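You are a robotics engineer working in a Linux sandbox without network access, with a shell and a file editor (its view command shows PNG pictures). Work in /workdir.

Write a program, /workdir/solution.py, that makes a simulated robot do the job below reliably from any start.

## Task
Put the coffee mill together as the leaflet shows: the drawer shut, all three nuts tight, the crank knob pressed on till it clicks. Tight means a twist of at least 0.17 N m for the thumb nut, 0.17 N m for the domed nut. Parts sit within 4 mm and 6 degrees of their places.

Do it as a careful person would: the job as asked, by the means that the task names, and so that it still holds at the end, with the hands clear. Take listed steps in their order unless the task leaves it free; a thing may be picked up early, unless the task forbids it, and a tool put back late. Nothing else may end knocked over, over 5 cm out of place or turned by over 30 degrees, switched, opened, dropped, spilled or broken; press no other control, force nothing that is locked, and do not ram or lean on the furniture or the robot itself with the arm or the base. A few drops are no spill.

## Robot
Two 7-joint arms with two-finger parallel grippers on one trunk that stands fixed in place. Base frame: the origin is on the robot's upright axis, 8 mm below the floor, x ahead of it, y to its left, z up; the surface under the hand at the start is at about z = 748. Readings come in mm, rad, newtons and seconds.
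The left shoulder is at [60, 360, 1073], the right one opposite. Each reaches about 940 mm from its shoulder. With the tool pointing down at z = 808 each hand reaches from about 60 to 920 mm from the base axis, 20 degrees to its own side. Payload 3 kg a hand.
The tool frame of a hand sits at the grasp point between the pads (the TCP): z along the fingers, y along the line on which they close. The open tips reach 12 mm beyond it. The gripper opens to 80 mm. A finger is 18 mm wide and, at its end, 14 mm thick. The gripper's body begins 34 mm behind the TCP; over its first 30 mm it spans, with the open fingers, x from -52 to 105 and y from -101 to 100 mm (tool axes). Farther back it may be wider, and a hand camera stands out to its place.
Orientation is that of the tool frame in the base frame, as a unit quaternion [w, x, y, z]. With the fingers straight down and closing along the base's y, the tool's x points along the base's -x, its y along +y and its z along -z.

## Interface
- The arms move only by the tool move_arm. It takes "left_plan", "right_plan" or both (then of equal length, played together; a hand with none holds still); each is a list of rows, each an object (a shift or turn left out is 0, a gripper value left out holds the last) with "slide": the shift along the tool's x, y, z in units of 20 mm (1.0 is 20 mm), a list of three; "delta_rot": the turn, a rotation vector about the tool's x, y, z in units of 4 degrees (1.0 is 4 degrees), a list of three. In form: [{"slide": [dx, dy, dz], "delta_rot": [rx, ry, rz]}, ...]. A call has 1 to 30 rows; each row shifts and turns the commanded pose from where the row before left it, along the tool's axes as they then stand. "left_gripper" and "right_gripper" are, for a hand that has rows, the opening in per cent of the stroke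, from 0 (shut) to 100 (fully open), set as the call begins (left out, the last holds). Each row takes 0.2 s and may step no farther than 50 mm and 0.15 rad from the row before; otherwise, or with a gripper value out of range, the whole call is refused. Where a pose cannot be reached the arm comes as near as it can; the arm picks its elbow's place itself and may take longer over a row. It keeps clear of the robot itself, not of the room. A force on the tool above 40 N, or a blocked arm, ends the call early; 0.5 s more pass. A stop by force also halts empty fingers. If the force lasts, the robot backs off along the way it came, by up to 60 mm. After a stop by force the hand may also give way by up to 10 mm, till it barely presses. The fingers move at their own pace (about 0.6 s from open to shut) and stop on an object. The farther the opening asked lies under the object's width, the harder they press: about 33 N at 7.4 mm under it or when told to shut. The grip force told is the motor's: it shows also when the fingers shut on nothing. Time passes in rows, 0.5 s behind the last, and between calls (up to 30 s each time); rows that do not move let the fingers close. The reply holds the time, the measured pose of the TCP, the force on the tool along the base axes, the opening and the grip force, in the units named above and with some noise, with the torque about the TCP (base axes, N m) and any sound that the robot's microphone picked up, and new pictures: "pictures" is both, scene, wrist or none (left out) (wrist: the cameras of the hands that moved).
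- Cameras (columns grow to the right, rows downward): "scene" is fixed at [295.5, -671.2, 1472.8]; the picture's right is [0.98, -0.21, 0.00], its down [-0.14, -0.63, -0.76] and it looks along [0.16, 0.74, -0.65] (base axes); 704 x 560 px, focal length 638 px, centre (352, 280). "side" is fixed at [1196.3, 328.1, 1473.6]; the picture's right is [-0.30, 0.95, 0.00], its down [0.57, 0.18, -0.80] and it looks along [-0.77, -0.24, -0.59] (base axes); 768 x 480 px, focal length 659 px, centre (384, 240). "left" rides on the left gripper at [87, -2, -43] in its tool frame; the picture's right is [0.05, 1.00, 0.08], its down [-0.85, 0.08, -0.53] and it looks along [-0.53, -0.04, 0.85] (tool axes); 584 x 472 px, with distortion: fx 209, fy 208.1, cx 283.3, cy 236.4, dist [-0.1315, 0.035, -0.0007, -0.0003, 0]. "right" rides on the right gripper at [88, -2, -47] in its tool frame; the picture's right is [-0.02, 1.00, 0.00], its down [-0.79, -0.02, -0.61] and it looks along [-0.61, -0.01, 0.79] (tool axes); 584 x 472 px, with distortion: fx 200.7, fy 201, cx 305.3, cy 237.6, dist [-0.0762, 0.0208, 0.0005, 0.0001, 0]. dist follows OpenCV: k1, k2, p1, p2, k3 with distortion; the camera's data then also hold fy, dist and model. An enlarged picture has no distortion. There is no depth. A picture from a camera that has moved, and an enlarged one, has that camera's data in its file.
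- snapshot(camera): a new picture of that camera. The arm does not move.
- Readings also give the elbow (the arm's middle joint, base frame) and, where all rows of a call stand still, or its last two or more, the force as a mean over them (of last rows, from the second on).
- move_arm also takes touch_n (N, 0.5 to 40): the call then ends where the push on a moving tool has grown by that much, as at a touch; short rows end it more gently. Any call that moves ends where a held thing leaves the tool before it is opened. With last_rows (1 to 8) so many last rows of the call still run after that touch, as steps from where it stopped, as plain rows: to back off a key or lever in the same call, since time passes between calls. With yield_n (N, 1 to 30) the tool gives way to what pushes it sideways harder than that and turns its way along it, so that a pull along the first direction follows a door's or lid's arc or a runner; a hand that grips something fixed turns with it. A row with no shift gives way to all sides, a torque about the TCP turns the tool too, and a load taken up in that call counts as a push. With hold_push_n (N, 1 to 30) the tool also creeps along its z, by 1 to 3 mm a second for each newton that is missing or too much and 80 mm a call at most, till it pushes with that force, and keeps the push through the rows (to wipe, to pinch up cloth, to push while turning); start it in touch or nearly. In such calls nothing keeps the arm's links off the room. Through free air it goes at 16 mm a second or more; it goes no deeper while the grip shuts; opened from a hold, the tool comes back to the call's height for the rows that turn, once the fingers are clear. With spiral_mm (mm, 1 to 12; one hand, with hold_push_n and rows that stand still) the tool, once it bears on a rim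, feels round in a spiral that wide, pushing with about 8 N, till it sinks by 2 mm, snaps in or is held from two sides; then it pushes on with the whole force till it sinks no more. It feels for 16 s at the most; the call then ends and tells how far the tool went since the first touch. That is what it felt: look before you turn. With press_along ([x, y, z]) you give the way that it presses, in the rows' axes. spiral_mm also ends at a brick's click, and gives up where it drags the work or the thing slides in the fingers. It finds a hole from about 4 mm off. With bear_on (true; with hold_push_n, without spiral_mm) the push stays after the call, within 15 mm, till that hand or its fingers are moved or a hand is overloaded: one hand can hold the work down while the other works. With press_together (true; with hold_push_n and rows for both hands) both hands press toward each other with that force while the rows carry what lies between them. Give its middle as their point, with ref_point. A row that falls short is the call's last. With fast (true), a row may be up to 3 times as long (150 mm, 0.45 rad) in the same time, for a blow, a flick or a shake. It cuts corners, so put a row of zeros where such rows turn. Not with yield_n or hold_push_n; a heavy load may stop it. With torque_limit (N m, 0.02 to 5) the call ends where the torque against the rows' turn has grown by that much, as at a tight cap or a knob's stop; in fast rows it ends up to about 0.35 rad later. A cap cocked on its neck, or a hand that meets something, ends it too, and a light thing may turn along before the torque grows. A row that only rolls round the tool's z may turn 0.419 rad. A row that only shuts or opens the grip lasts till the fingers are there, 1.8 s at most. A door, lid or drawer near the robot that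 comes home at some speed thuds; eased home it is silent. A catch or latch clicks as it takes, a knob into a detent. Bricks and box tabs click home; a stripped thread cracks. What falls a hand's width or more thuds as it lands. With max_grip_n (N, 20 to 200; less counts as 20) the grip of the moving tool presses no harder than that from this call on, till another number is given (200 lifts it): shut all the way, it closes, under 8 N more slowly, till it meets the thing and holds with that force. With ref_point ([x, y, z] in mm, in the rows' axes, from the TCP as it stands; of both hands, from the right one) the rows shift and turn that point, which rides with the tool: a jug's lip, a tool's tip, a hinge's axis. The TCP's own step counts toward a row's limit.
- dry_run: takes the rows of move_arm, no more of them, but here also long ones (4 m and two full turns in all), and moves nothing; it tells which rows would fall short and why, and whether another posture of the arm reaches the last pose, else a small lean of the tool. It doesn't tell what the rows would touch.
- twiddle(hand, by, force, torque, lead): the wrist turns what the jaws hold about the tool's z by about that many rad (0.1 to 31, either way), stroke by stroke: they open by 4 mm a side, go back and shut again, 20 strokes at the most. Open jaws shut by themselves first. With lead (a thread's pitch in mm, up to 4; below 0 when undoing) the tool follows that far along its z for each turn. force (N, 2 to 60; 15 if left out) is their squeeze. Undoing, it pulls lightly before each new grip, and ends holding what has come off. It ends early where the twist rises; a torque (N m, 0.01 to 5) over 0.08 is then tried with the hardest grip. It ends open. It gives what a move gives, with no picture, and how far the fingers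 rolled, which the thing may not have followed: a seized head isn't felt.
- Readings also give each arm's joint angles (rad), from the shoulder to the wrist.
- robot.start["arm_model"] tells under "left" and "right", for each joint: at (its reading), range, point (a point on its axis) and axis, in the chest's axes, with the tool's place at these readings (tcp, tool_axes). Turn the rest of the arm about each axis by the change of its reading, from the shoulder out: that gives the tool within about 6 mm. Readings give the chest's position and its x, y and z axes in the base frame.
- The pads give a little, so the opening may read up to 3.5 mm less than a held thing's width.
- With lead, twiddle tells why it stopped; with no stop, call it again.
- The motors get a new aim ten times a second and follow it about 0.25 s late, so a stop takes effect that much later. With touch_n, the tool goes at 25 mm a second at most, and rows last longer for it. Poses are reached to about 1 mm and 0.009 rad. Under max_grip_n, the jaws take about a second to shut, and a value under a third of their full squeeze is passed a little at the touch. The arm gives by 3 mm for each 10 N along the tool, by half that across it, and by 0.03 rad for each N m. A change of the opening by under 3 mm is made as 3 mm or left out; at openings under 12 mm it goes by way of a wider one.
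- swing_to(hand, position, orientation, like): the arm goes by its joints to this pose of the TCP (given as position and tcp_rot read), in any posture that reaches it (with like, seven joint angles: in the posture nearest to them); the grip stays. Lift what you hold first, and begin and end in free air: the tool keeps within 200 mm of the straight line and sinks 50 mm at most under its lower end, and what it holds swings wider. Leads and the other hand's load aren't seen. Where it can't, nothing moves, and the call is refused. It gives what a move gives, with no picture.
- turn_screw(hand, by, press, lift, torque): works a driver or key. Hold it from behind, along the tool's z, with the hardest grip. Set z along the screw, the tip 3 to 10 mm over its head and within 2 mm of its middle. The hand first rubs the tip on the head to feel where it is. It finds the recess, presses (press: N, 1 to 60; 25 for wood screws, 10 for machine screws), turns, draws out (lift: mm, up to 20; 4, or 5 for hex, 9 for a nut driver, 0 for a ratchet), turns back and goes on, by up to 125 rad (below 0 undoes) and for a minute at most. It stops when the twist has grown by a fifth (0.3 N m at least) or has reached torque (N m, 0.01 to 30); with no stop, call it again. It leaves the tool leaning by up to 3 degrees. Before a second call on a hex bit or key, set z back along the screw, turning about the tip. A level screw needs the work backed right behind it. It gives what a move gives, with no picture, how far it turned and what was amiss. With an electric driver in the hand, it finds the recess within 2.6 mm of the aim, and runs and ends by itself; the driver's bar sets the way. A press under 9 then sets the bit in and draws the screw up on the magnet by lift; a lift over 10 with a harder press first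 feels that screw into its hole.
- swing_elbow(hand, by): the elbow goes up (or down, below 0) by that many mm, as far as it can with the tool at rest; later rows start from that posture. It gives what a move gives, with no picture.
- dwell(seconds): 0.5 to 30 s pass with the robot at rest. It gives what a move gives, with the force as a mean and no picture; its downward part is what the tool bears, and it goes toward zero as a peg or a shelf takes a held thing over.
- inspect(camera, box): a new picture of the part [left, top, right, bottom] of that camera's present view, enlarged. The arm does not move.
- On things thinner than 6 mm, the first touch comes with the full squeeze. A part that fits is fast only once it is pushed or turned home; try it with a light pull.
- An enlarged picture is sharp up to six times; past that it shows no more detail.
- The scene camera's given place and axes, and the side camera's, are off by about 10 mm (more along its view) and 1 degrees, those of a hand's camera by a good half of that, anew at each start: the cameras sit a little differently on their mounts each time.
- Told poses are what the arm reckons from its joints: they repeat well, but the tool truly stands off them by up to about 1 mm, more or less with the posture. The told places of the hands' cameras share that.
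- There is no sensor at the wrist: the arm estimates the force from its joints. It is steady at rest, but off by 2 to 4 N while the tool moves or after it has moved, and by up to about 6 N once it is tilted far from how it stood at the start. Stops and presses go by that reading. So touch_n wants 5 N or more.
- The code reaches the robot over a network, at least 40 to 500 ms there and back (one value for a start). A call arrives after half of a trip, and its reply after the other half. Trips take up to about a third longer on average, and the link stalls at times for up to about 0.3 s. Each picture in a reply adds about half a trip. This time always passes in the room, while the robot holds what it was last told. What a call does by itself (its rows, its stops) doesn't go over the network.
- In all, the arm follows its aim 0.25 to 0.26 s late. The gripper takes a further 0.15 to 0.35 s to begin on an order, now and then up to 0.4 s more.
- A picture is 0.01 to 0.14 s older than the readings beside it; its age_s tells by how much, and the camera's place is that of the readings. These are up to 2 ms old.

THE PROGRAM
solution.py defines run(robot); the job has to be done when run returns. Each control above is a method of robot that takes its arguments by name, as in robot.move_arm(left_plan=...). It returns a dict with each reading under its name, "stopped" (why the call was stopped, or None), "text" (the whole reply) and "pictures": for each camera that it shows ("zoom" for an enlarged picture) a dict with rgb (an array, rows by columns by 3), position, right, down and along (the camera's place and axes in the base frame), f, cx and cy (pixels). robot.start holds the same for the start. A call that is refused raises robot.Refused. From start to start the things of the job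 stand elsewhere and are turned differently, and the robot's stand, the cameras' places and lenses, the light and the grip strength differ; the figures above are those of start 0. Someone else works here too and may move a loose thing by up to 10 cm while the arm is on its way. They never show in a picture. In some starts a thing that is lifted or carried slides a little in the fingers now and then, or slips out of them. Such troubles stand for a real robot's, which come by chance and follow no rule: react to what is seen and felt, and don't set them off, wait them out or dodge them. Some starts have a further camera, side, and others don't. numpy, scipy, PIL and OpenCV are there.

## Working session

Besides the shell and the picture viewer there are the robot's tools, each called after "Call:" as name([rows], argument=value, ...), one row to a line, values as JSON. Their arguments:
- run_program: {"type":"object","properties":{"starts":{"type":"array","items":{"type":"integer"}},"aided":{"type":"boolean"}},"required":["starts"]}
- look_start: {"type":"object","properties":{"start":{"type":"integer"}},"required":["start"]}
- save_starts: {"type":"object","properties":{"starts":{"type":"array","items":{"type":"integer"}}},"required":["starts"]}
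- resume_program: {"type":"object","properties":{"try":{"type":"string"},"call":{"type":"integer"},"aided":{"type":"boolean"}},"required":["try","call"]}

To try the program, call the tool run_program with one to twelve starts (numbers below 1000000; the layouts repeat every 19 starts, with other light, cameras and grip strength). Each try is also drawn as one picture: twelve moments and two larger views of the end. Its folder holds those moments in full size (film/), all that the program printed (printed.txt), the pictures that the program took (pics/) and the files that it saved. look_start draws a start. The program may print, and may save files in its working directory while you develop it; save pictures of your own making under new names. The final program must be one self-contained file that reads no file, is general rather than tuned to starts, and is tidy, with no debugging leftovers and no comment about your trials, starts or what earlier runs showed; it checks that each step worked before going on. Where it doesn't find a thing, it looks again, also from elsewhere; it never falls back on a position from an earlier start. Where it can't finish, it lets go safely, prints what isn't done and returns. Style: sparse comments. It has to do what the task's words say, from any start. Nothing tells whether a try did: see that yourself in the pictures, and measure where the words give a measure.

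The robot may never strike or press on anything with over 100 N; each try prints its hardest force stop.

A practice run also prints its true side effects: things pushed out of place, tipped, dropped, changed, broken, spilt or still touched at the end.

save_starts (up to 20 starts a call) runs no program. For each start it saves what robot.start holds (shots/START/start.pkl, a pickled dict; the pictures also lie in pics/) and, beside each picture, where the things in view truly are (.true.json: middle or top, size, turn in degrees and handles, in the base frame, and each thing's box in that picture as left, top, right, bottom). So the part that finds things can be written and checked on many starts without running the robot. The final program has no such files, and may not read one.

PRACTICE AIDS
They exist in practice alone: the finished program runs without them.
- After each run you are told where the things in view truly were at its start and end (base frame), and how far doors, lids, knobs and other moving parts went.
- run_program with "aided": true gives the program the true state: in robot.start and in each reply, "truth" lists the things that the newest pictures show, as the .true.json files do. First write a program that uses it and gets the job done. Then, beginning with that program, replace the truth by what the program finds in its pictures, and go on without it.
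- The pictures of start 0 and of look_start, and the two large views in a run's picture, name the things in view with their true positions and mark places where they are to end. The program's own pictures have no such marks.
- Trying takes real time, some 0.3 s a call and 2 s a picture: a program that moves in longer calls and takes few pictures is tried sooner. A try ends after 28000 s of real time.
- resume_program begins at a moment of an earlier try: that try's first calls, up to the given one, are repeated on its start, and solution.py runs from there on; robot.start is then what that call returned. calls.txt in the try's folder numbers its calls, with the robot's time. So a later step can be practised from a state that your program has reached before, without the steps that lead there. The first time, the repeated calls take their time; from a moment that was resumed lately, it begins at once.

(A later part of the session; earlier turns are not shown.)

```bash
cd /workdir && cat src/e_survey.py
```

```text
# ---------------------------------------------------------------- finding things

MILL_FIT, GOOD_FIT, SURE_FIT = 0.34, 0.42, 0.5
LEVEL, PROPPED = [3, 3, 0.05, 0, 0, 5], [3, 3, 4, 5, 5, 5]
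WORKSPACE = (240, 960, -560, 720)
LARGEST_FIRST = ['drawer', 'hopper', 'bridge', 'rest', 'crank', 'lid', 'lid', 'ring', 'holder', 'spindle', 'setting ring',
                 'knob', 'sleeve', 'thumb nut', 'thumb nut', 'domed nut']

# T: the pose at which the mesh meets this one view; pads: whether it is the mesh of the hand's own pads
Sighting = namedtuple('Sighting', 'arm view mesh T pads')


def around(point, reach):
    return point[0] - reach, point[0] + reach, point[1] - reach, point[1] + reach


def showing(maps, point):
    return [m.view for m in maps if m.view.inside(m.view.project(point))]


def covered(maps, things):
    return [edges.covered([thing.solid for thing in things]) for edges in maps]


class Survey(Bench):
    def scan(self, arm):
        """Six enlarged pictures that cover the table under and before the hand."""
        eye = (arm.T @ arm.camera)[:3, 3]
        ground = shift(*eye[:2], self.table) @ turn(EZ, lean_and_yaw(arm.T)[1])
        return arm, [arm.look(apply(ground, oblong(*ahead, *aside, 0) * (eye[2] - self.table)))
                     for ahead in ((-0.22, 0.26), (0.2, 0.76), (0.7, 1.5)) for aside in ((-0.56, 0.03), (-0.03, 0.56))]

    def edge_map(self, arm, tiles):
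        tiles = [arm.view(*tile.source) for tile in tiles]
        ground = shift(*tiles[0].eye[:2], self.table) @ turn(EZ, lean_and_yaw(tiles[0].source[1])[1])
        return EdgeMap(mosaic(tiles, apply(ground, oblong(-0.28, 1.5, -0.66, 0.66, 0) * (tiles[0].eye[2] - self.table))))

    def fit_case(self, T, edges, reach):
        """The case near T in one view, whatever its scale and the camera's errors make its height seem."""
        mesh, stances = case_mesh(), [pose((0, 0, self.table + z), T) @ turn(EZ, yaw) for z in range(-30, 41, 10) for yaw in (-3, 0, 3)]
        score, T = (search(mesh, stances, [edges], around(T[:3, 3], reach), 3, 1) or [(0.0, T)])[0]
        return (*fit(mesh, T, [edges.view], [5, 5, 10, 0.5, 0.5, 3], 4), score)

    def spot_case(self, maps):
        stances, best = [shift(z=self.table + z) @ turn(EZ, yaw) for z in (-12, 16) for yaw in np.arange(0, 180, 4.5)], (0.0, None)
        for edges in maps:
            for _, T in search(case_mesh(), stances, [edges], WORKSPACE, 5, 3):
                T, quality, score = self.fit_case(T, edges, 45)
                print('   case?', round(score, 2), round(quality, 2), T[:3, 3])  #DEV
                if min(quality, score) > GOOD_FIT and quality + score > best[0]:
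                    best = quality + score, shift(*T[:2, 3], self.table) @ turn(EZ, yaw_of(T))
        return best[1]

    def sight_case(self, arm, view):
        edges = EdgeMap(mosaic([view], apply(self.case.T, oblong(-200, 200, -200, 200, 0)), 450))
        mesh, T = case_mesh(), self.fit_case(self.case.T, edges, 90)[0]
        return Sighting(arm, view, mesh, fit(mesh, T, [view], [3, 3, 5, 0.5, 0.5, 1], 2)[0], False)

    def sight_pads(self, arm, view):
        mesh, (_, tool) = pads_mesh(view.source[2]), view.blockers.pop()
        fits = [fit(mesh, tool @ shift(z=z), [view], [1, 1, 2, 0, 0, 0.5], 2, axes=tool) for z in range(-15, 16, 3)]
        return Sighting(arm, view, mesh, best_fit(fits)[0], True)

    def calibrate(self, sightings):
        """Finds the mill's scale, the case's pose and what each arm's told poses are off by, so that all sightings agree."""
        matches = [Match(s.mesh, s.T, s.view, s.view.blockers, 3.0) for s in sightings]
        eyes = [camera_pose(s.view.source[0]) for s in sightings]
        prior = np.r_[30, 30, 30, 5, 3, [4, 4, 9, 0.8, 0.8, 0.8, 0.5, 0.5, 0.6, 0.5, 0.5] * 2]

        def state(x):
            errors = {arm: (pose(d[6:9]), shift(*d[9:]), nudge(np.eye(4), d)) for arm, d in zip(self.arms, x[5:].reshape(2, -1))}
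            return nudge(self.case.T, np.r_[x[:3], 0, 0, x[3]]), 1 + x[4] / 100, errors

        def place(x):
            case, scale, errors = state(x)
            out = []
            for s, match, eye in zip(sightings, matches, eyes):
                drift, offset, mount = errors[s.arm]
                points = apply(drift @ s.view.source[1] @ offset, match.points) if s.pads else apply(case, match.points * scale)
                out.append(match.across(s.view.project(points, drift @ eye @ mount)))
            return out

        x = settle(matches, place, np.zeros(len(prior)), prior, [200, 60, 15, 4, 2, 1.3, 1.0])
        quality = [match.pull(at, 1.2)[1].mean() for match, at in zip(matches, place(x))]
        print('calib', x[4], x[5:16], x[16:], np.array(quality))  #DEV
        if sorted(quality)[1] < GOOD_FIT:
            raise Trouble('the views of the case do not agree')
        self.case.T, scale, errors = state(x)
        self.table = self.case.T[2, 3]
        self.set_scale(scale)
        for arm in self.arms:
            arm.drift, arm.offset, arm.mount = errors[arm]

    def measure_up(self):
        """Looks at the case and at the pads with both hands and calibrates by them; gives a scan from over the case."""
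        sightings, scans = [], []
        for arm in sorted(self.arms, key=lambda arm: -norm(arm.shoulder - self.case.middle)):
            way = (self.case.middle - arm.shoulder)[:2]
            places = [[*(arm.shoulder[:2] + unit(way) * r), 0] for r in np.arange(np.clip(norm(way), 400, 680), 330, -20)]
            x, y, _ = next((p for p in places if self.berth(self.other(arm), p) is not None), places[-1])
            for yaw, height in ((-75, 285), (0, 285), (75, 285), (0, 410)):
                self.travel(arm, tool_pose((x, y, self.table + height), arm.bearing((x, y)) + yaw), 80)
                view = arm.look(apply(self.case.T, lathe((110, 0), (105, 95), (70, 170)).V))
                sightings.append(self.sight_case(arm, view))
            scans.append(self.scan(arm))
        self.calibrate(sightings)
        for arm in self.arms:
            for opening, y0, y1 in ((80, 36, 54), (80, -54, -36), (24, -25, 25)):
                arm.fingers(opening)
                sightings.append(self.sight_pads(arm, arm.look(apply(arm.T, block(-11, 11, y0, y1, -13, 20).V))))
        self.calibrate(sightings)
        return scans

    def vantage(self, points, places, but=None):
        """Takes a free hand to one of the places, turned so that its camera sees the points; tells which."""
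        cloud, solids, options = self.cloud(), self.solids(points.mean(0), but), []
        for arm in (arm for arm in self.arms if not arm.load):
            handy = (*(arm.shoulder[:2] + [430, 0]), self.table + 360)
            for k, p in enumerate([*places, *np.linspace(places[-1], handy, 4)[1:]]):
                for twist in range(-120, 121, 40):
                    T = arm.drawn_in(tool_pose(p, arm.easy_yaw(p) + twist), 50)
                    x, y, z = apply(inv(T @ arm.camera), points).T
                    seen = (np.abs(x) < z) & (y > -0.9 * z) & (y < 0.38 * z) & ~hidden(points, (T @ arm.camera)[:3, 3], solids)
                    remote = 0.5 * k ** 0.7 + 4 * (k >= len(places)) + norm(T[:3, 3] - p) / 100
                    options.append((arm.strain(T) - 10 * seen.mean() + remote + arm.miss(T)[0] / 800, arm, T))
        for cost, arm, T in sorted(options, key=lambda option: option[0]):
            if cost < np.inf and self.room(arm, T, 80, cloud) > 22 and self.reaches(arm, T):
                self.travel(arm, T, 80)
                return arm
        raise Trouble('found no place to look from')

    def find_front(self):
        """Turns the case's model so that its front is the side with the bright plate."""
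        x, z = np.mgrid[-38:39:2, 65:72:2].reshape(2, -1)
        places = [(aside, *place) for place in ((-130, 250), (-170, 320), (-90, 210)) for aside in (0, -100, 100)]
        for T in sorted((self.case.T, self.case.T @ turn(EZ, 180)), key=lambda T: -T[0, 1]):
            strip = apply(T, np.c_[x, 0 * x - CASE_FRONT - 0.3, z] * self.scale)
            view = self.vantage(strip + 3 * EZ, apply(T, places)).look(self.case.corners())
            pixels = view.project(strip)
            if (view.inside(pixels) & ~hidden(strip + EZ, view.eye, self.solids(strip[0]) + view.blockers)).mean() > 0.7:
                light = sample(view.rgb, pixels)[:, :2].mean(1) + 5
                ratio = np.percentile(light[np.abs(x) < 21], 65) / np.percentile(light[np.abs(x) > 27], 65)
                print('front', round(ratio, 2), apply(inv(T), view.eye))  #DEV
                self.case.T = T if ratio > 1.3 else T @ turn(EZ, 180)
                return
        raise Trouble('neither the front nor the back of the case can be seen')

    def resting(self, thing, tilt, height=0.0):
        """The pose of a thing that lies on the table with that tilt, its middle over the base's origin."""
        x, y, _ = apply(tilt, thing.mesh.corners().mean(0))
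        return shift(-x, -y, self.table + height - apply(tilt, thing.mesh.V)[:, 2].min()) @ tilt

    def lies(self, thing):
        """The usual ways for a thing to lie, and the others."""
        upright = [self.resting(thing, np.eye(4), z) for z in (0, REST_TOP)]
        tipped = [self.resting(thing, tilt) for tilt in TIPPED.get(thing.kind, [])]
        if thing.kind in ('knob', 'holder') or thing.kind == 'spindle' and self.ground is not None:
            return upright[:1] + tipped[:1], tipped[1:]
        return upright if thing.kind == 'bridge' else upright[:1], tipped

    def candidates(self, thing, maps, area, lies):
        """Where the thing may be, as (pose, quality), if it lies in one of the given ways."""
        mesh, stances, found = thing.mesh, [], []
        step = np.clip(np.ptp(mesh.V, axis=0)[:2].min() / 12, 2, 4).round()
        for T in lies:
            n = TURNS.get(thing.kind, ROUND) if abs(T[2, 2]) > 0.999 else 1
            radius = norm(apply(T, mesh.V)[:, :2], axis=1).max()
            yaws = [0] if n == ROUND else np.arange(0, 360 / n, np.degrees(1.6 * step / radius))
            stances += [turn(EZ, yaw) @ T for yaw in yaws]
        for _, T in search(mesh, stances, maps, area, step, 8) if stances else []:
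            views = showing(maps, apply(T, mesh.corners().mean(0)))
            found += [self.judge(thing, T, views, [3, 3, 0.3, 0, 0, 6], 4)] if views else []
        return sorted(found, key=lambda f: -f[1])

    def judge(self, thing, T, views, prior, reach):
        """The pose of a thing near T, and how much what lies there looks like it."""
        T, quality = self.refit(thing, views, prior, reach, T)
        points = apply(T, thing.mesh.cloud()[::3])
        others, colours = self.solids(points.mean(0), thing), [np.zeros((1, 3))]
        for view in views:
            pixels = view.project(points[~hidden(points, view.eye, others + view.blockers)])
            colours.append(sample(view.rgb, pixels[view.inside(pixels)]))
        r, g, b = np.log(np.median(np.vstack(colours), axis=0) + 8.0)
        colour = np.array([r - g, g - b, (r + g + b) / 3])
        off_colour = norm(colour - np.clip(colour, *STUFF.get(thing.kind, WOOD)))
        overlap = [t.encloses(points).mean() - 0.4 * (t.kind != 'leaflet') for t in self.things
                   if t is not thing and t.size < 2.5 * thing.size or t.kind == 'leaflet']
        unseen = 1 - max(map(len, colours)) / len(points)
        sunk = self.table - points[:, 2].min()
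        doubts = [min(0.4 * off_colour, 0.2), 0.5 * max(overlap, default=0), unseen - 0.55, 0.1 * (sunk - 1.2)]
        if thing.kind == 'drawer' and T[2, 2] < -0.9:
            doubts.append(0.11)  # all the edges of an upturned drawer show on an upright one too
        if thing.kind in LOOK_ALIKE and all(box_gap(mesh.box(), at, points) > 4 for mesh, at in others):
            doubts.append(0.03 * (-sunk - 4))
        return T, quality - np.maximum(doubts, 0).sum()

    def recognise(self, thing, views, leeway=0.0):
        """Corrects a loose thing's pose by close views; tells whether it is there."""
        T, quality = self.judge(thing, thing.T, views, LEVEL, 5)
        reverse, inverse = (pose(thing.middle) @ turn(axis, 180) @ pose(-thing.middle) @ thing.T for axis in (EZ, EX))
        if thing.kind == 'thumb nut':
            T, quality = clearly_better(self.judge(thing, inverse, views, LEVEL, 5), (T, quality))
        if thing.kind == 'setting ring':
            hole = square_hole().scaled(self.scale)
            yaw = max((0, -30, 30), key=lambda yaw: fit(hole, T @ turn(EZ, yaw), views, [0.3, 0.3, 0, 0, 0, 1], 0.6)[1])
            T, quality = self.judge(thing, T @ turn(EZ, yaw), views, LEVEL, 2)
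        if quality < 0.6:
            starts = (reverse, LEVEL), (thing.T, PROPPED), (shift(z=4) @ thing.T, PROPPED)
            T, quality = clearly_better(best_fit(self.judge(thing, P, views, prior, 4) for P, prior in starts), (T, quality))
        rival = 0.0
        if thing.kind in LOOK_ALIKE and T[2, 2] > -0.9:
            own, rival = (fit(self.meshes[kind], T, views, LEVEL, 3)[1] for kind in (thing.kind, LOOK_ALIKE[thing.kind]))
            rival -= own
        print('  see', thing.kind, ps(T), round(quality, 2), round(rival, 2))  #DEV
        if quality + leeway + self.patience < (GOOD_FIT if thing.kind in STUFF else MILL_FIT) or rival > 0:
            return False
        thing.T = T
        return True

    def look_at(self, thing, poses):
        corners, wider = (np.vstack([apply(T, thing.mesh.corners(margin)) for T in poses]) for margin in (0, 15))
        x, y, z = corners.mean(0)
        return self.vantage(corners, [(x, y, z + h) for h in (130, 220, 310)], thing).look(wider)

    def look_closer(self, thing, starts):
        """Looks from near at where the thing seems to be, trying every way that it may lie there."""
        views, level = [self.look_at(thing, [thing.T])], shift(z=thing.cloud()[:, 2].min() - self.table)
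        found = [self.judge(thing, T, views, LEVEL, 5) for T in starts]
        if best_fit(found)[1] < 0.6:
            maps = [EdgeMap(mosaic(views, thing.corners(25)))]
            for lie in sum(self.lies(thing), []):
                found += [self.judge(thing, T, views, LEVEL, 3)
                          for T, _ in self.candidates(thing, maps, around(thing.middle, 80), [level @ lie])[:2]]
        found.sort(key=lambda f: -f[1])
        thing.T = clearly_better(best_fit(self.judge(thing, T, views, PROPPED, 4) for T, _ in found[:4]), found[0])[0]
        return self.recognise(thing, views)

    def single_out(self, thing, found):
        """Takes the best of the candidates if it is plainly the thing; else looks at them more closely."""
        def apart(A, B):
            return min(norm(apply(A @ S - B, thing.mesh.corners()), axis=1).max() for S in thing.turns()) > 16

        found = sorted(found, key=lambda f: -f[1])
        found = [f for k, f in enumerate(found) if f[1] > 0.27 and all(apart(f[0], T) for T, _ in found[:k])]
        print(' find', thing.kind, [(f[0][:2, 3].round().tolist(), round(float(f[1]), 2)) for f in found[:3]])  #DEV
        if not found or thing.kind not in self.grips and found[0][1] < 0.3:
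            return False
        before, (thing.T, quality) = thing.T, found[0]
        wanted = LARGEST_FIRST.count(thing.kind) - sum(t.kind == thing.kind for t in self.things)
        sure = quality > SURE_FIT and sum(q > quality - 0.05 for _, q in found) <= wanted and thing.kind != 'domed nut'
        if sure or thing.kind not in self.grips:
            return True
        places = np.array([apply(T, thing.mesh.corners().mean(0)) for T, _ in found])
        alike = norm(places - places[:, None], axis=2) < 20
        for k in [k for k in range(len(found)) if not alike[k, :k].any()][:6]:
            thing.T = found[k][0]
            if self.look_closer(thing, [found[j][0] for j in np.flatnonzero(alike[k])]):
                return True
        thing.T = before
        return False

    def find_leaflet(self, maps):
        stances = [shift(z=self.table) @ turn(EZ, yaw) for yaw in np.arange(-125, -55, 2.5)]
        views, found = [m.view for m in maps], []
        for width in range(380, 470, 11):
            bars, solid = leaflet_meshes(width)
            rim = bars[0] + bars[1] + bars[2]
            for _, T in search(rim, stances, maps, (620, 940, -360, 600), 5, 2):
                T = fit(rim, T, views, [5, 5, 1, 0, 0, 2], 6, [self.case.solid])[0]
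                quality = np.mean([fit(bar, T, views, [3, 1, 0, 0, 0, 0], 3, [self.case.solid], T)[1] for bar in bars])
                found.append((quality, Thing('leaflet', solid, T)))
        quality, leaflet = max(found, key=lambda f: f[0], default=(0, None))
        print('leaflet', round(quality, 2), leaflet and leaflet.middle)  #DEV
        self.things += [leaflet] if quality > 0.25 else []

    def find_parts(self, maps):
        self.find_leaflet(covered(maps, self.things))
        missing = []
        for kind in LARGEST_FIRST:
            thing = Thing(kind, self.meshes[kind], np.eye(4))
            found = self.candidates(thing, covered(maps, self.things), WORKSPACE, self.lies(thing)[0])
            (self.things if self.single_out(thing, found) else missing).append(thing)
        for thing in missing:
            if thing.kind in self.grips:
                self.find_anywhere(thing)
                self.things.append(thing)

    def sweep(self, x, height):
        """Scans from three places across the table."""
        scans = []
        for y in self.middle + np.array([-350, 0, 350]):
            arm = min(self.arms, key=lambda arm: abs(arm.shoulder[1] - y))
            self.travel(arm, tool_pose((x, y, self.table + height), 0), None if arm.load else 80)
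            scans.append(self.scan(arm))
        return scans

    def find_anywhere(self, thing):
        for x, height in ((420, 390), (620, 390)):
            if self.find_in(thing, self.sweep(x, height), WORKSPACE):
                return
        self.patience = min(self.patience + 0.03, 0.09)
        raise Trouble(f'the {thing.kind} is nowhere to be seen')

    def check_others(self, thing, maps):
        """Follows up the loose parts that a falling or shifted thing has knocked aside."""
        for other in (t for t in self.loose() if t not in (thing, *(arm.load for arm in self.arms)) and t.size > thing.size / 4):
            views = showing(maps, other.middle)
            if views and self.judge(other, other.T, views, LEVEL, 2)[1] < GOOD_FIT:
                rest = covered(maps, [t for t in self.things if t not in (thing, other)])
                found = self.candidates(other, rest, around(other.middle, 80), sum(self.lies(other), []))
                print('  other', other.kind, [(ps(T), round(q, 2)) for T, q in found[:1]])  #DEV
                other.T = found[0][0] if found and found[0][1] > SURE_FIT else other.T

    def find_in(self, thing, scans, area):
        """Seeks the thing on the bare table, then before, in and on the other things."""
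        maps, lies = [self.edge_map(*scan) for scan in scans], sum(self.lies(thing), [])
        self.check_others(thing, maps)
        others = [t for t in self.things if t is not thing]
        bare = covered(maps, others)
        if self.single_out(thing, [f for lie in lies for f in self.candidates(thing, bare, area, [lie])]):
            return True
        maps = covered(maps, [t for t in others if t.size < 1.2 * thing.size or t.kind == 'leaflet'])
        found = self.candidates(thing, maps, area, lies)
        for other in (t for t in others if t.kind in PERCHES and showing(maps, t.middle)):
            level = shift(z=other.T[2, 3] + PERCHES[other.kind] * self.scale - self.table)
            found += [(T, quality) for T, quality in self.candidates(thing, maps, around(other.middle, 80), level @ lies)
                      if box_gap(other.mesh.box(), other.T, apply(T, thing.mesh.V)) < 1]
        return self.single_out(thing, [f for f in found if f[1] > GOOD_FIT])

    def find_again(self, thing):
        self.roomy, (x, y, _) = False, thing.middle
        arm = self.vantage(oblong(*around((x, y), 90), self.table + 20), [(x, y, self.table + 360)], thing)
        scan, area = self.scan(arm), around((x, y), 160)
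        if thing is self.case:
            stances = [pose((0, 0, thing.T[2, 3]), thing.T) @ turn(EZ, yaw) for yaw in range(-88, 89, 4)]
            for _, T in search(self.mill_mesh(), stances, [self.edge_map(*scan)], area, 4, 1):
                self.shift_mill(T)
            self.sight_mill([arm.look(thing.corners(30))], 6)
            return
        T, quality = self.find_on_mill(thing)
        if quality > SURE_FIT or not self.find_in(thing, [scan], area):
            thing.T = T
            if quality + self.patience > GOOD_FIT:
                return
            self.find_anywhere(thing)
        thing.guesses = []

    def find_on_mill(self, thing):
        starts = [self.case.T @ T for T in thing.guesses]
        if not starts:
            return thing.T, 0.0
        thing.T = starts[len(starts) // 2]
        views = [self.look_at(thing, starts)]
        T, quality = best_fit(self.refit(thing, views, PROPPED, 4, T) for T in starts)
        print('  on mill?', ps(inv(self.case.T) @ T), round(quality, 2))  #DEV
        return T, quality

    def sight_mill(self, views, reach=2.0, moves=(np.eye(4),), least=0.0):
        """Corrects the pose of the mill as a whole, if the views show it off by at least that much."""
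        mesh, prior = self.mill_mesh(), [reach, reach, 0.5, 0, 0, reach / 2]
        start = pose((*self.case.T[:2, 3], self.table), self.case.T)
        T, quality = best_fit(fit(mesh, start @ move, views, prior, reach) for move in moves)
        if quality < SURE_FIT and reach > 2:
            moves = [shift(x, y) @ turn(EZ, yaw) for x, y, _ in circle(6, 0, 6) for yaw in (-3, 3)]
            T, quality = clearly_better(best_fit(fit(mesh, start @ move, views, prior, reach) for move in moves), (T, quality))
        print('  mill', ps(inv(self.case.T) @ T), round(quality, 2))  #DEV
        if quality + self.case.leeway < MILL_FIT:
            raise Trouble('the mill is not where it was', self.case)
        if not self.case.near(T, least):
            self.shift_mill(T)

    def survey(self):
        for arm in self.arms:
            arm.move(shift(z=max(self.table + 360 - arm.T[2, 3], 1)) @ arm.T, rest=0)
        self.things, scans = [], []
        for x in (395, 560):
            scans += self.sweep(x, 408)
            T = self.spot_case([self.edge_map(*scan) for scan in scans[-3:]])
            if T is not None:
                break
        else:
            raise Trouble('the case is nowhere to be seen')
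        self.case = Thing('case', self.meshes['case'], T)
        self.things, self.middle = [self.case], T[1, 3] - 50
        scans += self.measure_up()
        self.find_parts([self.edge_map(*scan) for scan in scans])
        self.find_front()
        self.ground = cv2.convexHull(np.float32(self.cloud()[:, :2]))
```

```bash
cd /workdir && tail -45 runs/073_start179/log.txt | cut -c1-330; sed -n 1,119p src/e_bench.py; sed -n 132,238p src/e_bench.py
```

```text
  see bridge [568.84 -63.02 742.39] yaw -29.5 tilt 90.0 0.38 0.0
  see bridge [568.36 -62.55 742.39] yaw -29.5 tilt 90.0 0.35 0.0
the bridge is nowhere to be seen; trying again
!! TROUBLE t=1619 n=902 recover>find_again>find_anywhere 
== saved 902 (10, None) t=1619 n=902
  swung left 1.0 [ 0.46 -0.29  0.53  2.29  0.16  1.12 -0.92] [ 1.19 -0.57  0.02  2.57  0.01  1.14 -0.79] [  20.9  454.  1383. ] [0.62 0.2 ] t=1632 n=908
 find bridge [([185.0, 60.0], 0.38), ([185.0, 37.0], 0.37), ([183.0, 85.0], 0.37)]
   > 1641.5 left left hand out of reach, approached as far as the arm can: row 1
  elbow left -127 -59 [-0.08 -0.79 -0.21  2.57 -0.15  1.35 -0.2 ] (np.float64(0.9714115572228053), np.float64(0.16205682887045078))
  see bridge [173.49  20.06 758.84] yaw 90.2 tilt 13.5 0.37 0.0
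  see bridge [192.56 -45.19 745.08] yaw 90.1 tilt 0.0 0.31 0.0
  see bridge [170.8   36.97 745.25] yaw 90.2 tilt 14.1 0.38 0.0
 find bridge []
  swung right 1.0 [ 0.58 -0.38  0.61  2.26  0.23  1.21 -0.94] [ 0.08 -0.62  0.01  2.53  0.    1.23  0.08] [ -56.  -368.1 1378.1] [0.76 0.  ] t=1661 n=925
  swung left 1.0 [ 0.23 -0.29  0.34  2.24  0.1   1.18  0.52] [-0.02 -0.63 -0.    2.53 -0.    1.23 -0.03] [ -59.   357.9 1377.1] [0.66 0.23] t=1673 n=942
 find bridge [([243.0, 13.0], 0.3), ([436.0, -324.0], 0.3), ([441.0, -344.0], 0.29)]
  see bridge [189.39  62.66 763.19] yaw 90.2 tilt 22.6 0.65 0.0
take bridge left 6.3 lean 23 open 14 t=1688 n=950
  see bridge [186.17  62.96 771.62] yaw -91.0 tilt 21.1 0.19 0.0
the bridge is not where it was; trying again
!! TROUBLE t=1692 n=952 trial>fetch>take 
== saved 952 (10, None) t=1692 n=952
  swung left 1.0 [ 0.7  -0.59  0.22  2.55  0.38  1.41 -0.85] [ 1.14 -0.73  0.01  2.68  0.01  1.2  -0.8 ] [  -4.   496.  1362.9] [0.86 0.13] t=1704 n=958
 find bridge [([182.0, 88.0], 0.33), ([165.0, 101.0], 0.29), ([182.0, 68.0], 0.29)]
   > 1712.6 left left hand out of reach, approached as far as the arm can: row 1
  elbow left -119 -54 [-0.11 -0.79 -0.19  2.57 -0.14  1.35 -0.21] (np.float64(0.5581183659305196), np.float64(0.25623408857393887))
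  see bridge [170.4   34.5  745.45] yaw 90.3 tilt 14.0 0.33 0.0
  swung left 1.0 [-0.13 -0.79 -0.22  2.57 -0.16  1.35 -0.25] [-1.07 -0.77  0.01  2.57  0.01  1.34 -1.06] [ -17.1  217.9 1357. ] [1.06 0.34] t=1723 n=971
   > 1724.3 right right hand out of reach, approached as far as the arm can: row 4 (row 4: the arm would meet the other arm; short by 9.0 mm and 0.0 rad)
the right arm stopped: out of reach; trying again
!! TROUBLE t=1724 n=972 recover>find_again>find_in>single_out>look_closer>look_at>vantage>travel>fly>cross>go 
== saved 972 (10, None) t=1724 n=972
   > 1732.6 right right hand out of reach, approached as far as the arm can: row 1 (row 1: the arm would meet the other arm; short by 20.0 mm and 0.105 rad)
the right arm stopped: out of reach; trying again
!! TROUBLE t=1733 n=977 recover>find_again>vantage>travel>fly>cross>go 
== saved 977 (10, None) t=1733 n=977
FAILED t=1733 n=977 Traceback (most recent call last):
  File "solution.py", line 2754, in run
    if C.get('EXEC'): exec(open('/workdir/dev/steps.py').read(),{**globals(),**locals()})
                      ~~~~^^^^^^^^^^^^^^^^^^^^^^^^^^^^^^^^^^^^^^^^^^^^^^^^^^^^^^^^^^^^^^^
  File "<string>", line 12, in <module>
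  File "solution.py", line 2618, in insist
    raise Trouble(str(last))
<run_path>.Trouble: the right arm stopped: out of reach



# ---------------------------------------------------------------- what stands where

class Thing:
    def __init__(self, kind, mesh, T):
        self.kind, self.mesh, self.T = kind, mesh, T
        self.seated = False
        self.guesses = []  # where on the case it may have come to rest
        self.barred = ()  # places from which it has kept a hand
        self.leeway = 0.0  # grows each time that it is missed and then found in the same place

    @property
    def solid(self):
        return self.mesh, self.T

    @property
    def middle(self):
        return self.corners().mean(0)

    @property
    def size(self):
        return norm(np.ptp(self.mesh.V, axis=0))

    def corners(self, margin=0.0):
        return apply(self.T, self.mesh.corners(margin))

    def cloud(self):
        return apply(self.T, self.mesh.cloud())

    def encloses(self, points):
        p = apply(inv(self.T), points)
        return ((p > self.mesh.V.min(0) - 0.5) & (p < self.mesh.V.max(0) + 0.5)).all(1)

    def near(self, T, within=12.0):
        return norm(apply(self.T - T, self.mesh.corners()), axis=1).max() < within

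    def tipped(self):
        return self.kind != 'spindle' and angle(self.T[:3, 2], EZ) > (130 if self.kind == 'knob' else 40)

    def turns(self):
        n = TURNS.get(self.kind, ROUND)
        return [turn(EZ, 360 * k / n) for k in range(n)]


def box_gap(boxes, T, points, most=30.0):
    """The least distance of the points from boxes that stand at T."""
    lo, hi = boxes[:, ::2], boxes[:, 1::2]
    p = (points - T[:3, 3]) @ T[:3, :3]
    p = p[((p > lo.min(0) - most) & (p < hi.max(0) + most)).all(1)]
    for a, b in zip(lo, hi):
        near = p[(p[:, 2] > a[2] - most) & (p[:, 2] < b[2] + most)]
        if len(near):
            most = min(most, norm(np.maximum(np.maximum(a - near, near - b), 0), axis=1).min())
    return most


def box_floors(boxes, T):
    return T[2, 3] + np.minimum(boxes[:, ::2] * T[2, :3], boxes[:, 1::2] * T[2, :3]).sum(1)


# T: the part's pose, turned the way round that suits the grip; opening: of the fingers as they come or go
Hold = namedtuple('Hold', 'cost arm grip T opening')


class Bench:
    """The things on the table, and the ways for a hand to get at them."""

    def __init__(self, robot):
        self.robot = robot
        self.arms = [Arm(robot, 'left'), Arm(robot, 'right')]
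        self.table, self.middle, self.things, self.lost = 742.0, 110.0, [], []
        self.case = self.goal = self.ground = None
        self.roomy = self.closed = False
        self.posts = []  # the bearings from which a hand has set out to stop the crank
        self.patience = 0.0  # with a poor likeness; grows with each search of the whole table that finds nothing
        self.set_scale(1.0)

    @property
    def site(self):
        return self.case.T if self.goal is None else self.goal

    def set_scale(self, scale):
        self.scale, self.grips = scale, part_grips(scale)
        self.meshes = {kind: mesh.scaled(scale) for kind, mesh in part_meshes().items()}
        for thing in self.things:
            thing.mesh = self.meshes.get(thing.kind, thing.mesh)

    def sized(self, T):
        return pose(T[:3, 3] * self.scale, T)

    def on_case(self, T):
        return self.case.T @ self.sized(T)

    def part(self, kind):
        return next(t for t in self.things if t.kind == kind)

    def loose(self):
        return [t for t in self.things if t.kind in self.grips and t not in self.mill()]

    def mill(self):
        return [self.case, *(t for t in self.things if t.seated)]

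    def mill_mesh(self):
        return sum((t.mesh.moved(inv(self.case.T) @ t.T) for t in self.mill()[1:]), self.case.mesh)

    def shift_mill(self, T):
        move = T @ inv(self.case.T)
        for thing in self.mill():
            thing.T = move @ thing.T

    def cloud(self, *but):
        """Points on all other things, save on the leaflet's foot, which a fingertip may brush."""
        clouds = [(t.cloud(), t.kind != 'leaflet') for t in self.things if t not in but]
        return np.vstack([np.zeros((0, 3))] + [points[whole | (points[:, 2] > self.table + 17)] for points, whole in clouds])

    def solids(self, near, *but):
        return [t.solid for t in self.things if t not in but and norm(t.middle - near) < 220]

    def other(self, arm):
        return self.arms[arm is self.arms[0]]

    def berth(self, arm, p):
        """Where a hand waits while the other works at p; None if there is no such place near the table."""
        bearings = np.radians(np.arange(0, 61, 10)) * arm.sign
        places = arm.shoulder + np.c_[320 * np.cos(bearings), 320 * np.sin(bearings), 0 * bearings + 70]
        places = places[(np.abs(places[:, 1] - self.middle) < 660) | (bearings == 0)]
        gaps = np.minimum(norm((places - p)[:, :2], axis=1), 420)
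        return tool_pose(places[gaps.argmax()], 0) if gaps.max() > 320 else None

    def reaches(self, arm, T):
        return self.berth(self.other(arm), T[:3, 3]) is not None and arm.posture(T) is not None

    def holds(self, thing, T, grips=None, arms=None, cloud=None):
        """For each arm and grip, the best way to have the hand on the thing when it stands at T."""
        cloud = self.cloud(thing) if cloud is None else cloud
        cloud = cloud[norm((cloud - T[:3, 3])[:, :2], axis=1) < 420]
        poses = [T @ S for S in thing.turns()]
        for grip in grips or (pinches(thing.kind, self.scale) if thing.tipped() else self.grips[thing.kind]):
            tools = np.array(poses) @ grip.G
            downward = np.flatnonzero((tools[:, 2, 2] < -0.6) & (np.abs(tools[:, 2, 1]) < 0.7))
            for arm in arms or self.arms:
                best = None
                for strain, k in sorted((arm.strain(tools[k]) + 6 * abs(tools[k, 2, 1]), k) for k in downward):
                    if strain + grip.cost + 1 >= (best.cost if best else np.inf):
                        break
                    gap, spare = self.finger_room(arm, tools[k], grip.width, cloud)
                    cost = strain + grip.cost + 12 / np.clip(gap, 0.1, 12) + 14 / spare - 1
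                    if gap > 2 and (not best or cost < best.cost) and self.comes_down(arm, tools[k], grip.width + spare, cloud):
                        best = Hold(cost, arm, grip, poses[k], grip.width + spare)
                if best:
                    yield best

    def comes_down(self, arm, tool, opening, cloud):
        """Whether the hand can come straight down to the tool's pose, past what overhangs."""
        boxes, above = hand_boxes(opening), drawn_back(tool, 20)
        high = cloud[cloud[:, 2] > max(self.table + 130, above[2, 3])]
        return (all(box_gap(boxes, shift(z=h) @ above, high, 6) > 5 for h in range(15, 190, 15))
                and all(self.reaches(arm, shift(z=h) @ tool) for h in (0, 110)))

    def finger_room(self, arm, tool, width, cloud):
        """The gap round the hand on its way to a grip, and how much wider than the grip the fingers may be."""
        for spare in (14.0, 7.0):
            low = self.room(arm, tool, width + spare, cloud)
            gap = min(self.room(arm, drawn_back(tool, h), width + spare, cloud) for h in (4, 25)) if low > 0.8 else 0.0
            if gap > 4.5:
                break
        return gap, spare

    def travel(self, arm, T, opening=None):
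        other = self.other(arm)
        berth = self.berth(other, T[:3, 3])
        if berth is None:
            raise Trouble('the hands would come too near each other')
        aside = other.sign * (other.T[1, 3] - berth[1, 3]) > -10 and norm((other.T[:3, 3] - other.shoulder)[:2]) < 345
        if not aside or other.T[2, 3] < berth[2, 3] - 10:
            self.fly(other, berth)
        self.fly(arm, T, opening)

    def fly(self, arm, T, opening=None):
        """Goes to T. Near the shoulder it goes by the joints, or the elbow would swing out to the side."""
        def inside(P):
            return norm((P[:3, 3] - arm.shoulder)[:2]) < 470

        if inside(T) and T[2, 3] > self.table + 340:
            above = shift(z=T[2, 3] - arm.T[2, 3]) @ arm.T
            self.cross(arm, next(filter(inside, [*arm.arc(above, T, 20), T])), opening)
            if np.abs(arm.q[[2, 4]]).max() > 0.2 and arm.swing(T):
                return
        self.cross(arm, T, opening)
        if T[2, 3] > self.table + 200:
            arm.raise_elbow()
        if T[2, 3] > self.table + 340 and arm.tangled():
            arm.swing(T)

    def cross(self, arm, T, opening):
        """Up, across above everything in the way, and down to T."""
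        cloud = self.cloud(arm.load)
        width = max(arm.width, opening or 0)
        load, pace = (arm.load.mesh.box(), 0.55) if arm.load else (None, 1.0)

        def gap(P):
            hand = min(self.room(arm, P, width, cloud), box_gap(hand_boxes(0)[:10], P, cloud), P[2, 3] - TIP - self.table)
            if not arm.load:
                return hand
            return min(hand, box_gap(load, P @ arm.hold, cloud), box_floors(load, P @ arm.hold)[0] - self.table + 8)

        start = arm.aim = arm.T
        for height in np.arange(min(start[2, 3], T[2, 3], self.table + 460), self.table + 480, 20):
            a, b = (arm.drawn_in(shift(z=height - P[2, 3]) @ P) if height > P[2, 3] else P for P in (start, T))
            across = arm.arc(a, b, 36 * pace)
            if all(gap(P) > 20 for P in [a, b, *across]):
                break
        rise = [*between(start, a, 25 * pace), a] if a is not start else []
        sink = [b, *between(b, T, 18)] if b is not T else []
        arm.go(rise + across + sink, grip=opening)

    def park(self):
        for arm in sorted(self.arms, key=lambda arm: arm.T[2, 3]):
            berth = self.berth(arm, self.other(arm).shoulder)
            if arm.miss(berth)[0] > 10:
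                self.fly(arm, berth)

    def refit(self, thing, views, prior, reach, T=None, axes=None):
        T = thing.T if T is None else T
        return fit(thing.mesh, T, views, prior, reach, self.solids(apply(T, thing.mesh.corners().mean(0)), thing), axes)
```

```bash
cd /workdir && ls runs/073_start179/pics | sed -n 1,400p | awk -F_ '$1>=295 && $1<=316' | tr '\n' ' '; cat dev/pp.py; sed -n 296,318p runs/073_start179/calls.txt | cut -c1-160
```

```text
295_zoom.json 295_zoom.png 297_zoom.json 297_zoom.png 307_zoom.json 307_zoom.png 308_zoom.json 308_zoom.png 309_zoom.json 309_zoom.png 311_zoom.json 311_zoom.png 312_zoom.json 312_zoom.png import sys,glob,os,cv2
sys.path.insert(0,'/workdir/dev'); from mont import mont
# pp.py cols width run_start:call,call ... raw pictures
if os.path.exists('/workdir/v/a.png'): os.remove('/workdir/v/a.png')
ims=[]
for a in sys.argv[3:]:
    d,ns=a.split(':'); r,s=d.split('_'); D=f'/workdir/runs/{r}_start{s}'
    calls=[int(l.split()[0]) for l in open(D+'/calls.txt') if 'inspect' in l]; pics=dict(zip(calls,sorted(glob.glob(D+'/pics/*zoom.png'),key=lambda f:int(os.path.basename(f).split('_')[0]))))
    for n in ns.split(','):
        n=int(n)
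        while n not in pics: n-=1
        im=cv2.imread(pics[n])[::-1,::-1].copy(); cv2.putText(im,f'{d}:{n}',(4,20),0,.7,(0,0,255),2); ims.append(im)
mont(ims,int(sys.argv[1]),'/workdir/v/a.png',int(sys.argv[2]))
296 523.2 s move_arm
297 523.4 s inspect
298 524.5 s move_arm
299 527.0 s move_arm
300 528.0 s move_arm
301 529.4 s move_arm
302 531.0 s move_arm
303 532.1 s move_arm
304 533.1 s move_arm
305 535.6 s move_arm
306 538.4 s move_arm
307 541.7 s move_arm
308 541.9 s inspect
309 542.0 s inspect
310 542.2 s inspect
311 542.5 s inspect
312 542.7 s inspect
313 543.1 s inspect
314 546.9 s move_arm
315 547.2 s inspect
316 568.1 s move_arm
317 570.0 s move_arm
318 576.8 s move_arm
```

```bash
cd /workdir && python3 dev/pp.py 3 480 073_179:308,309,310,311,312,313
```

```text
(no output)
```

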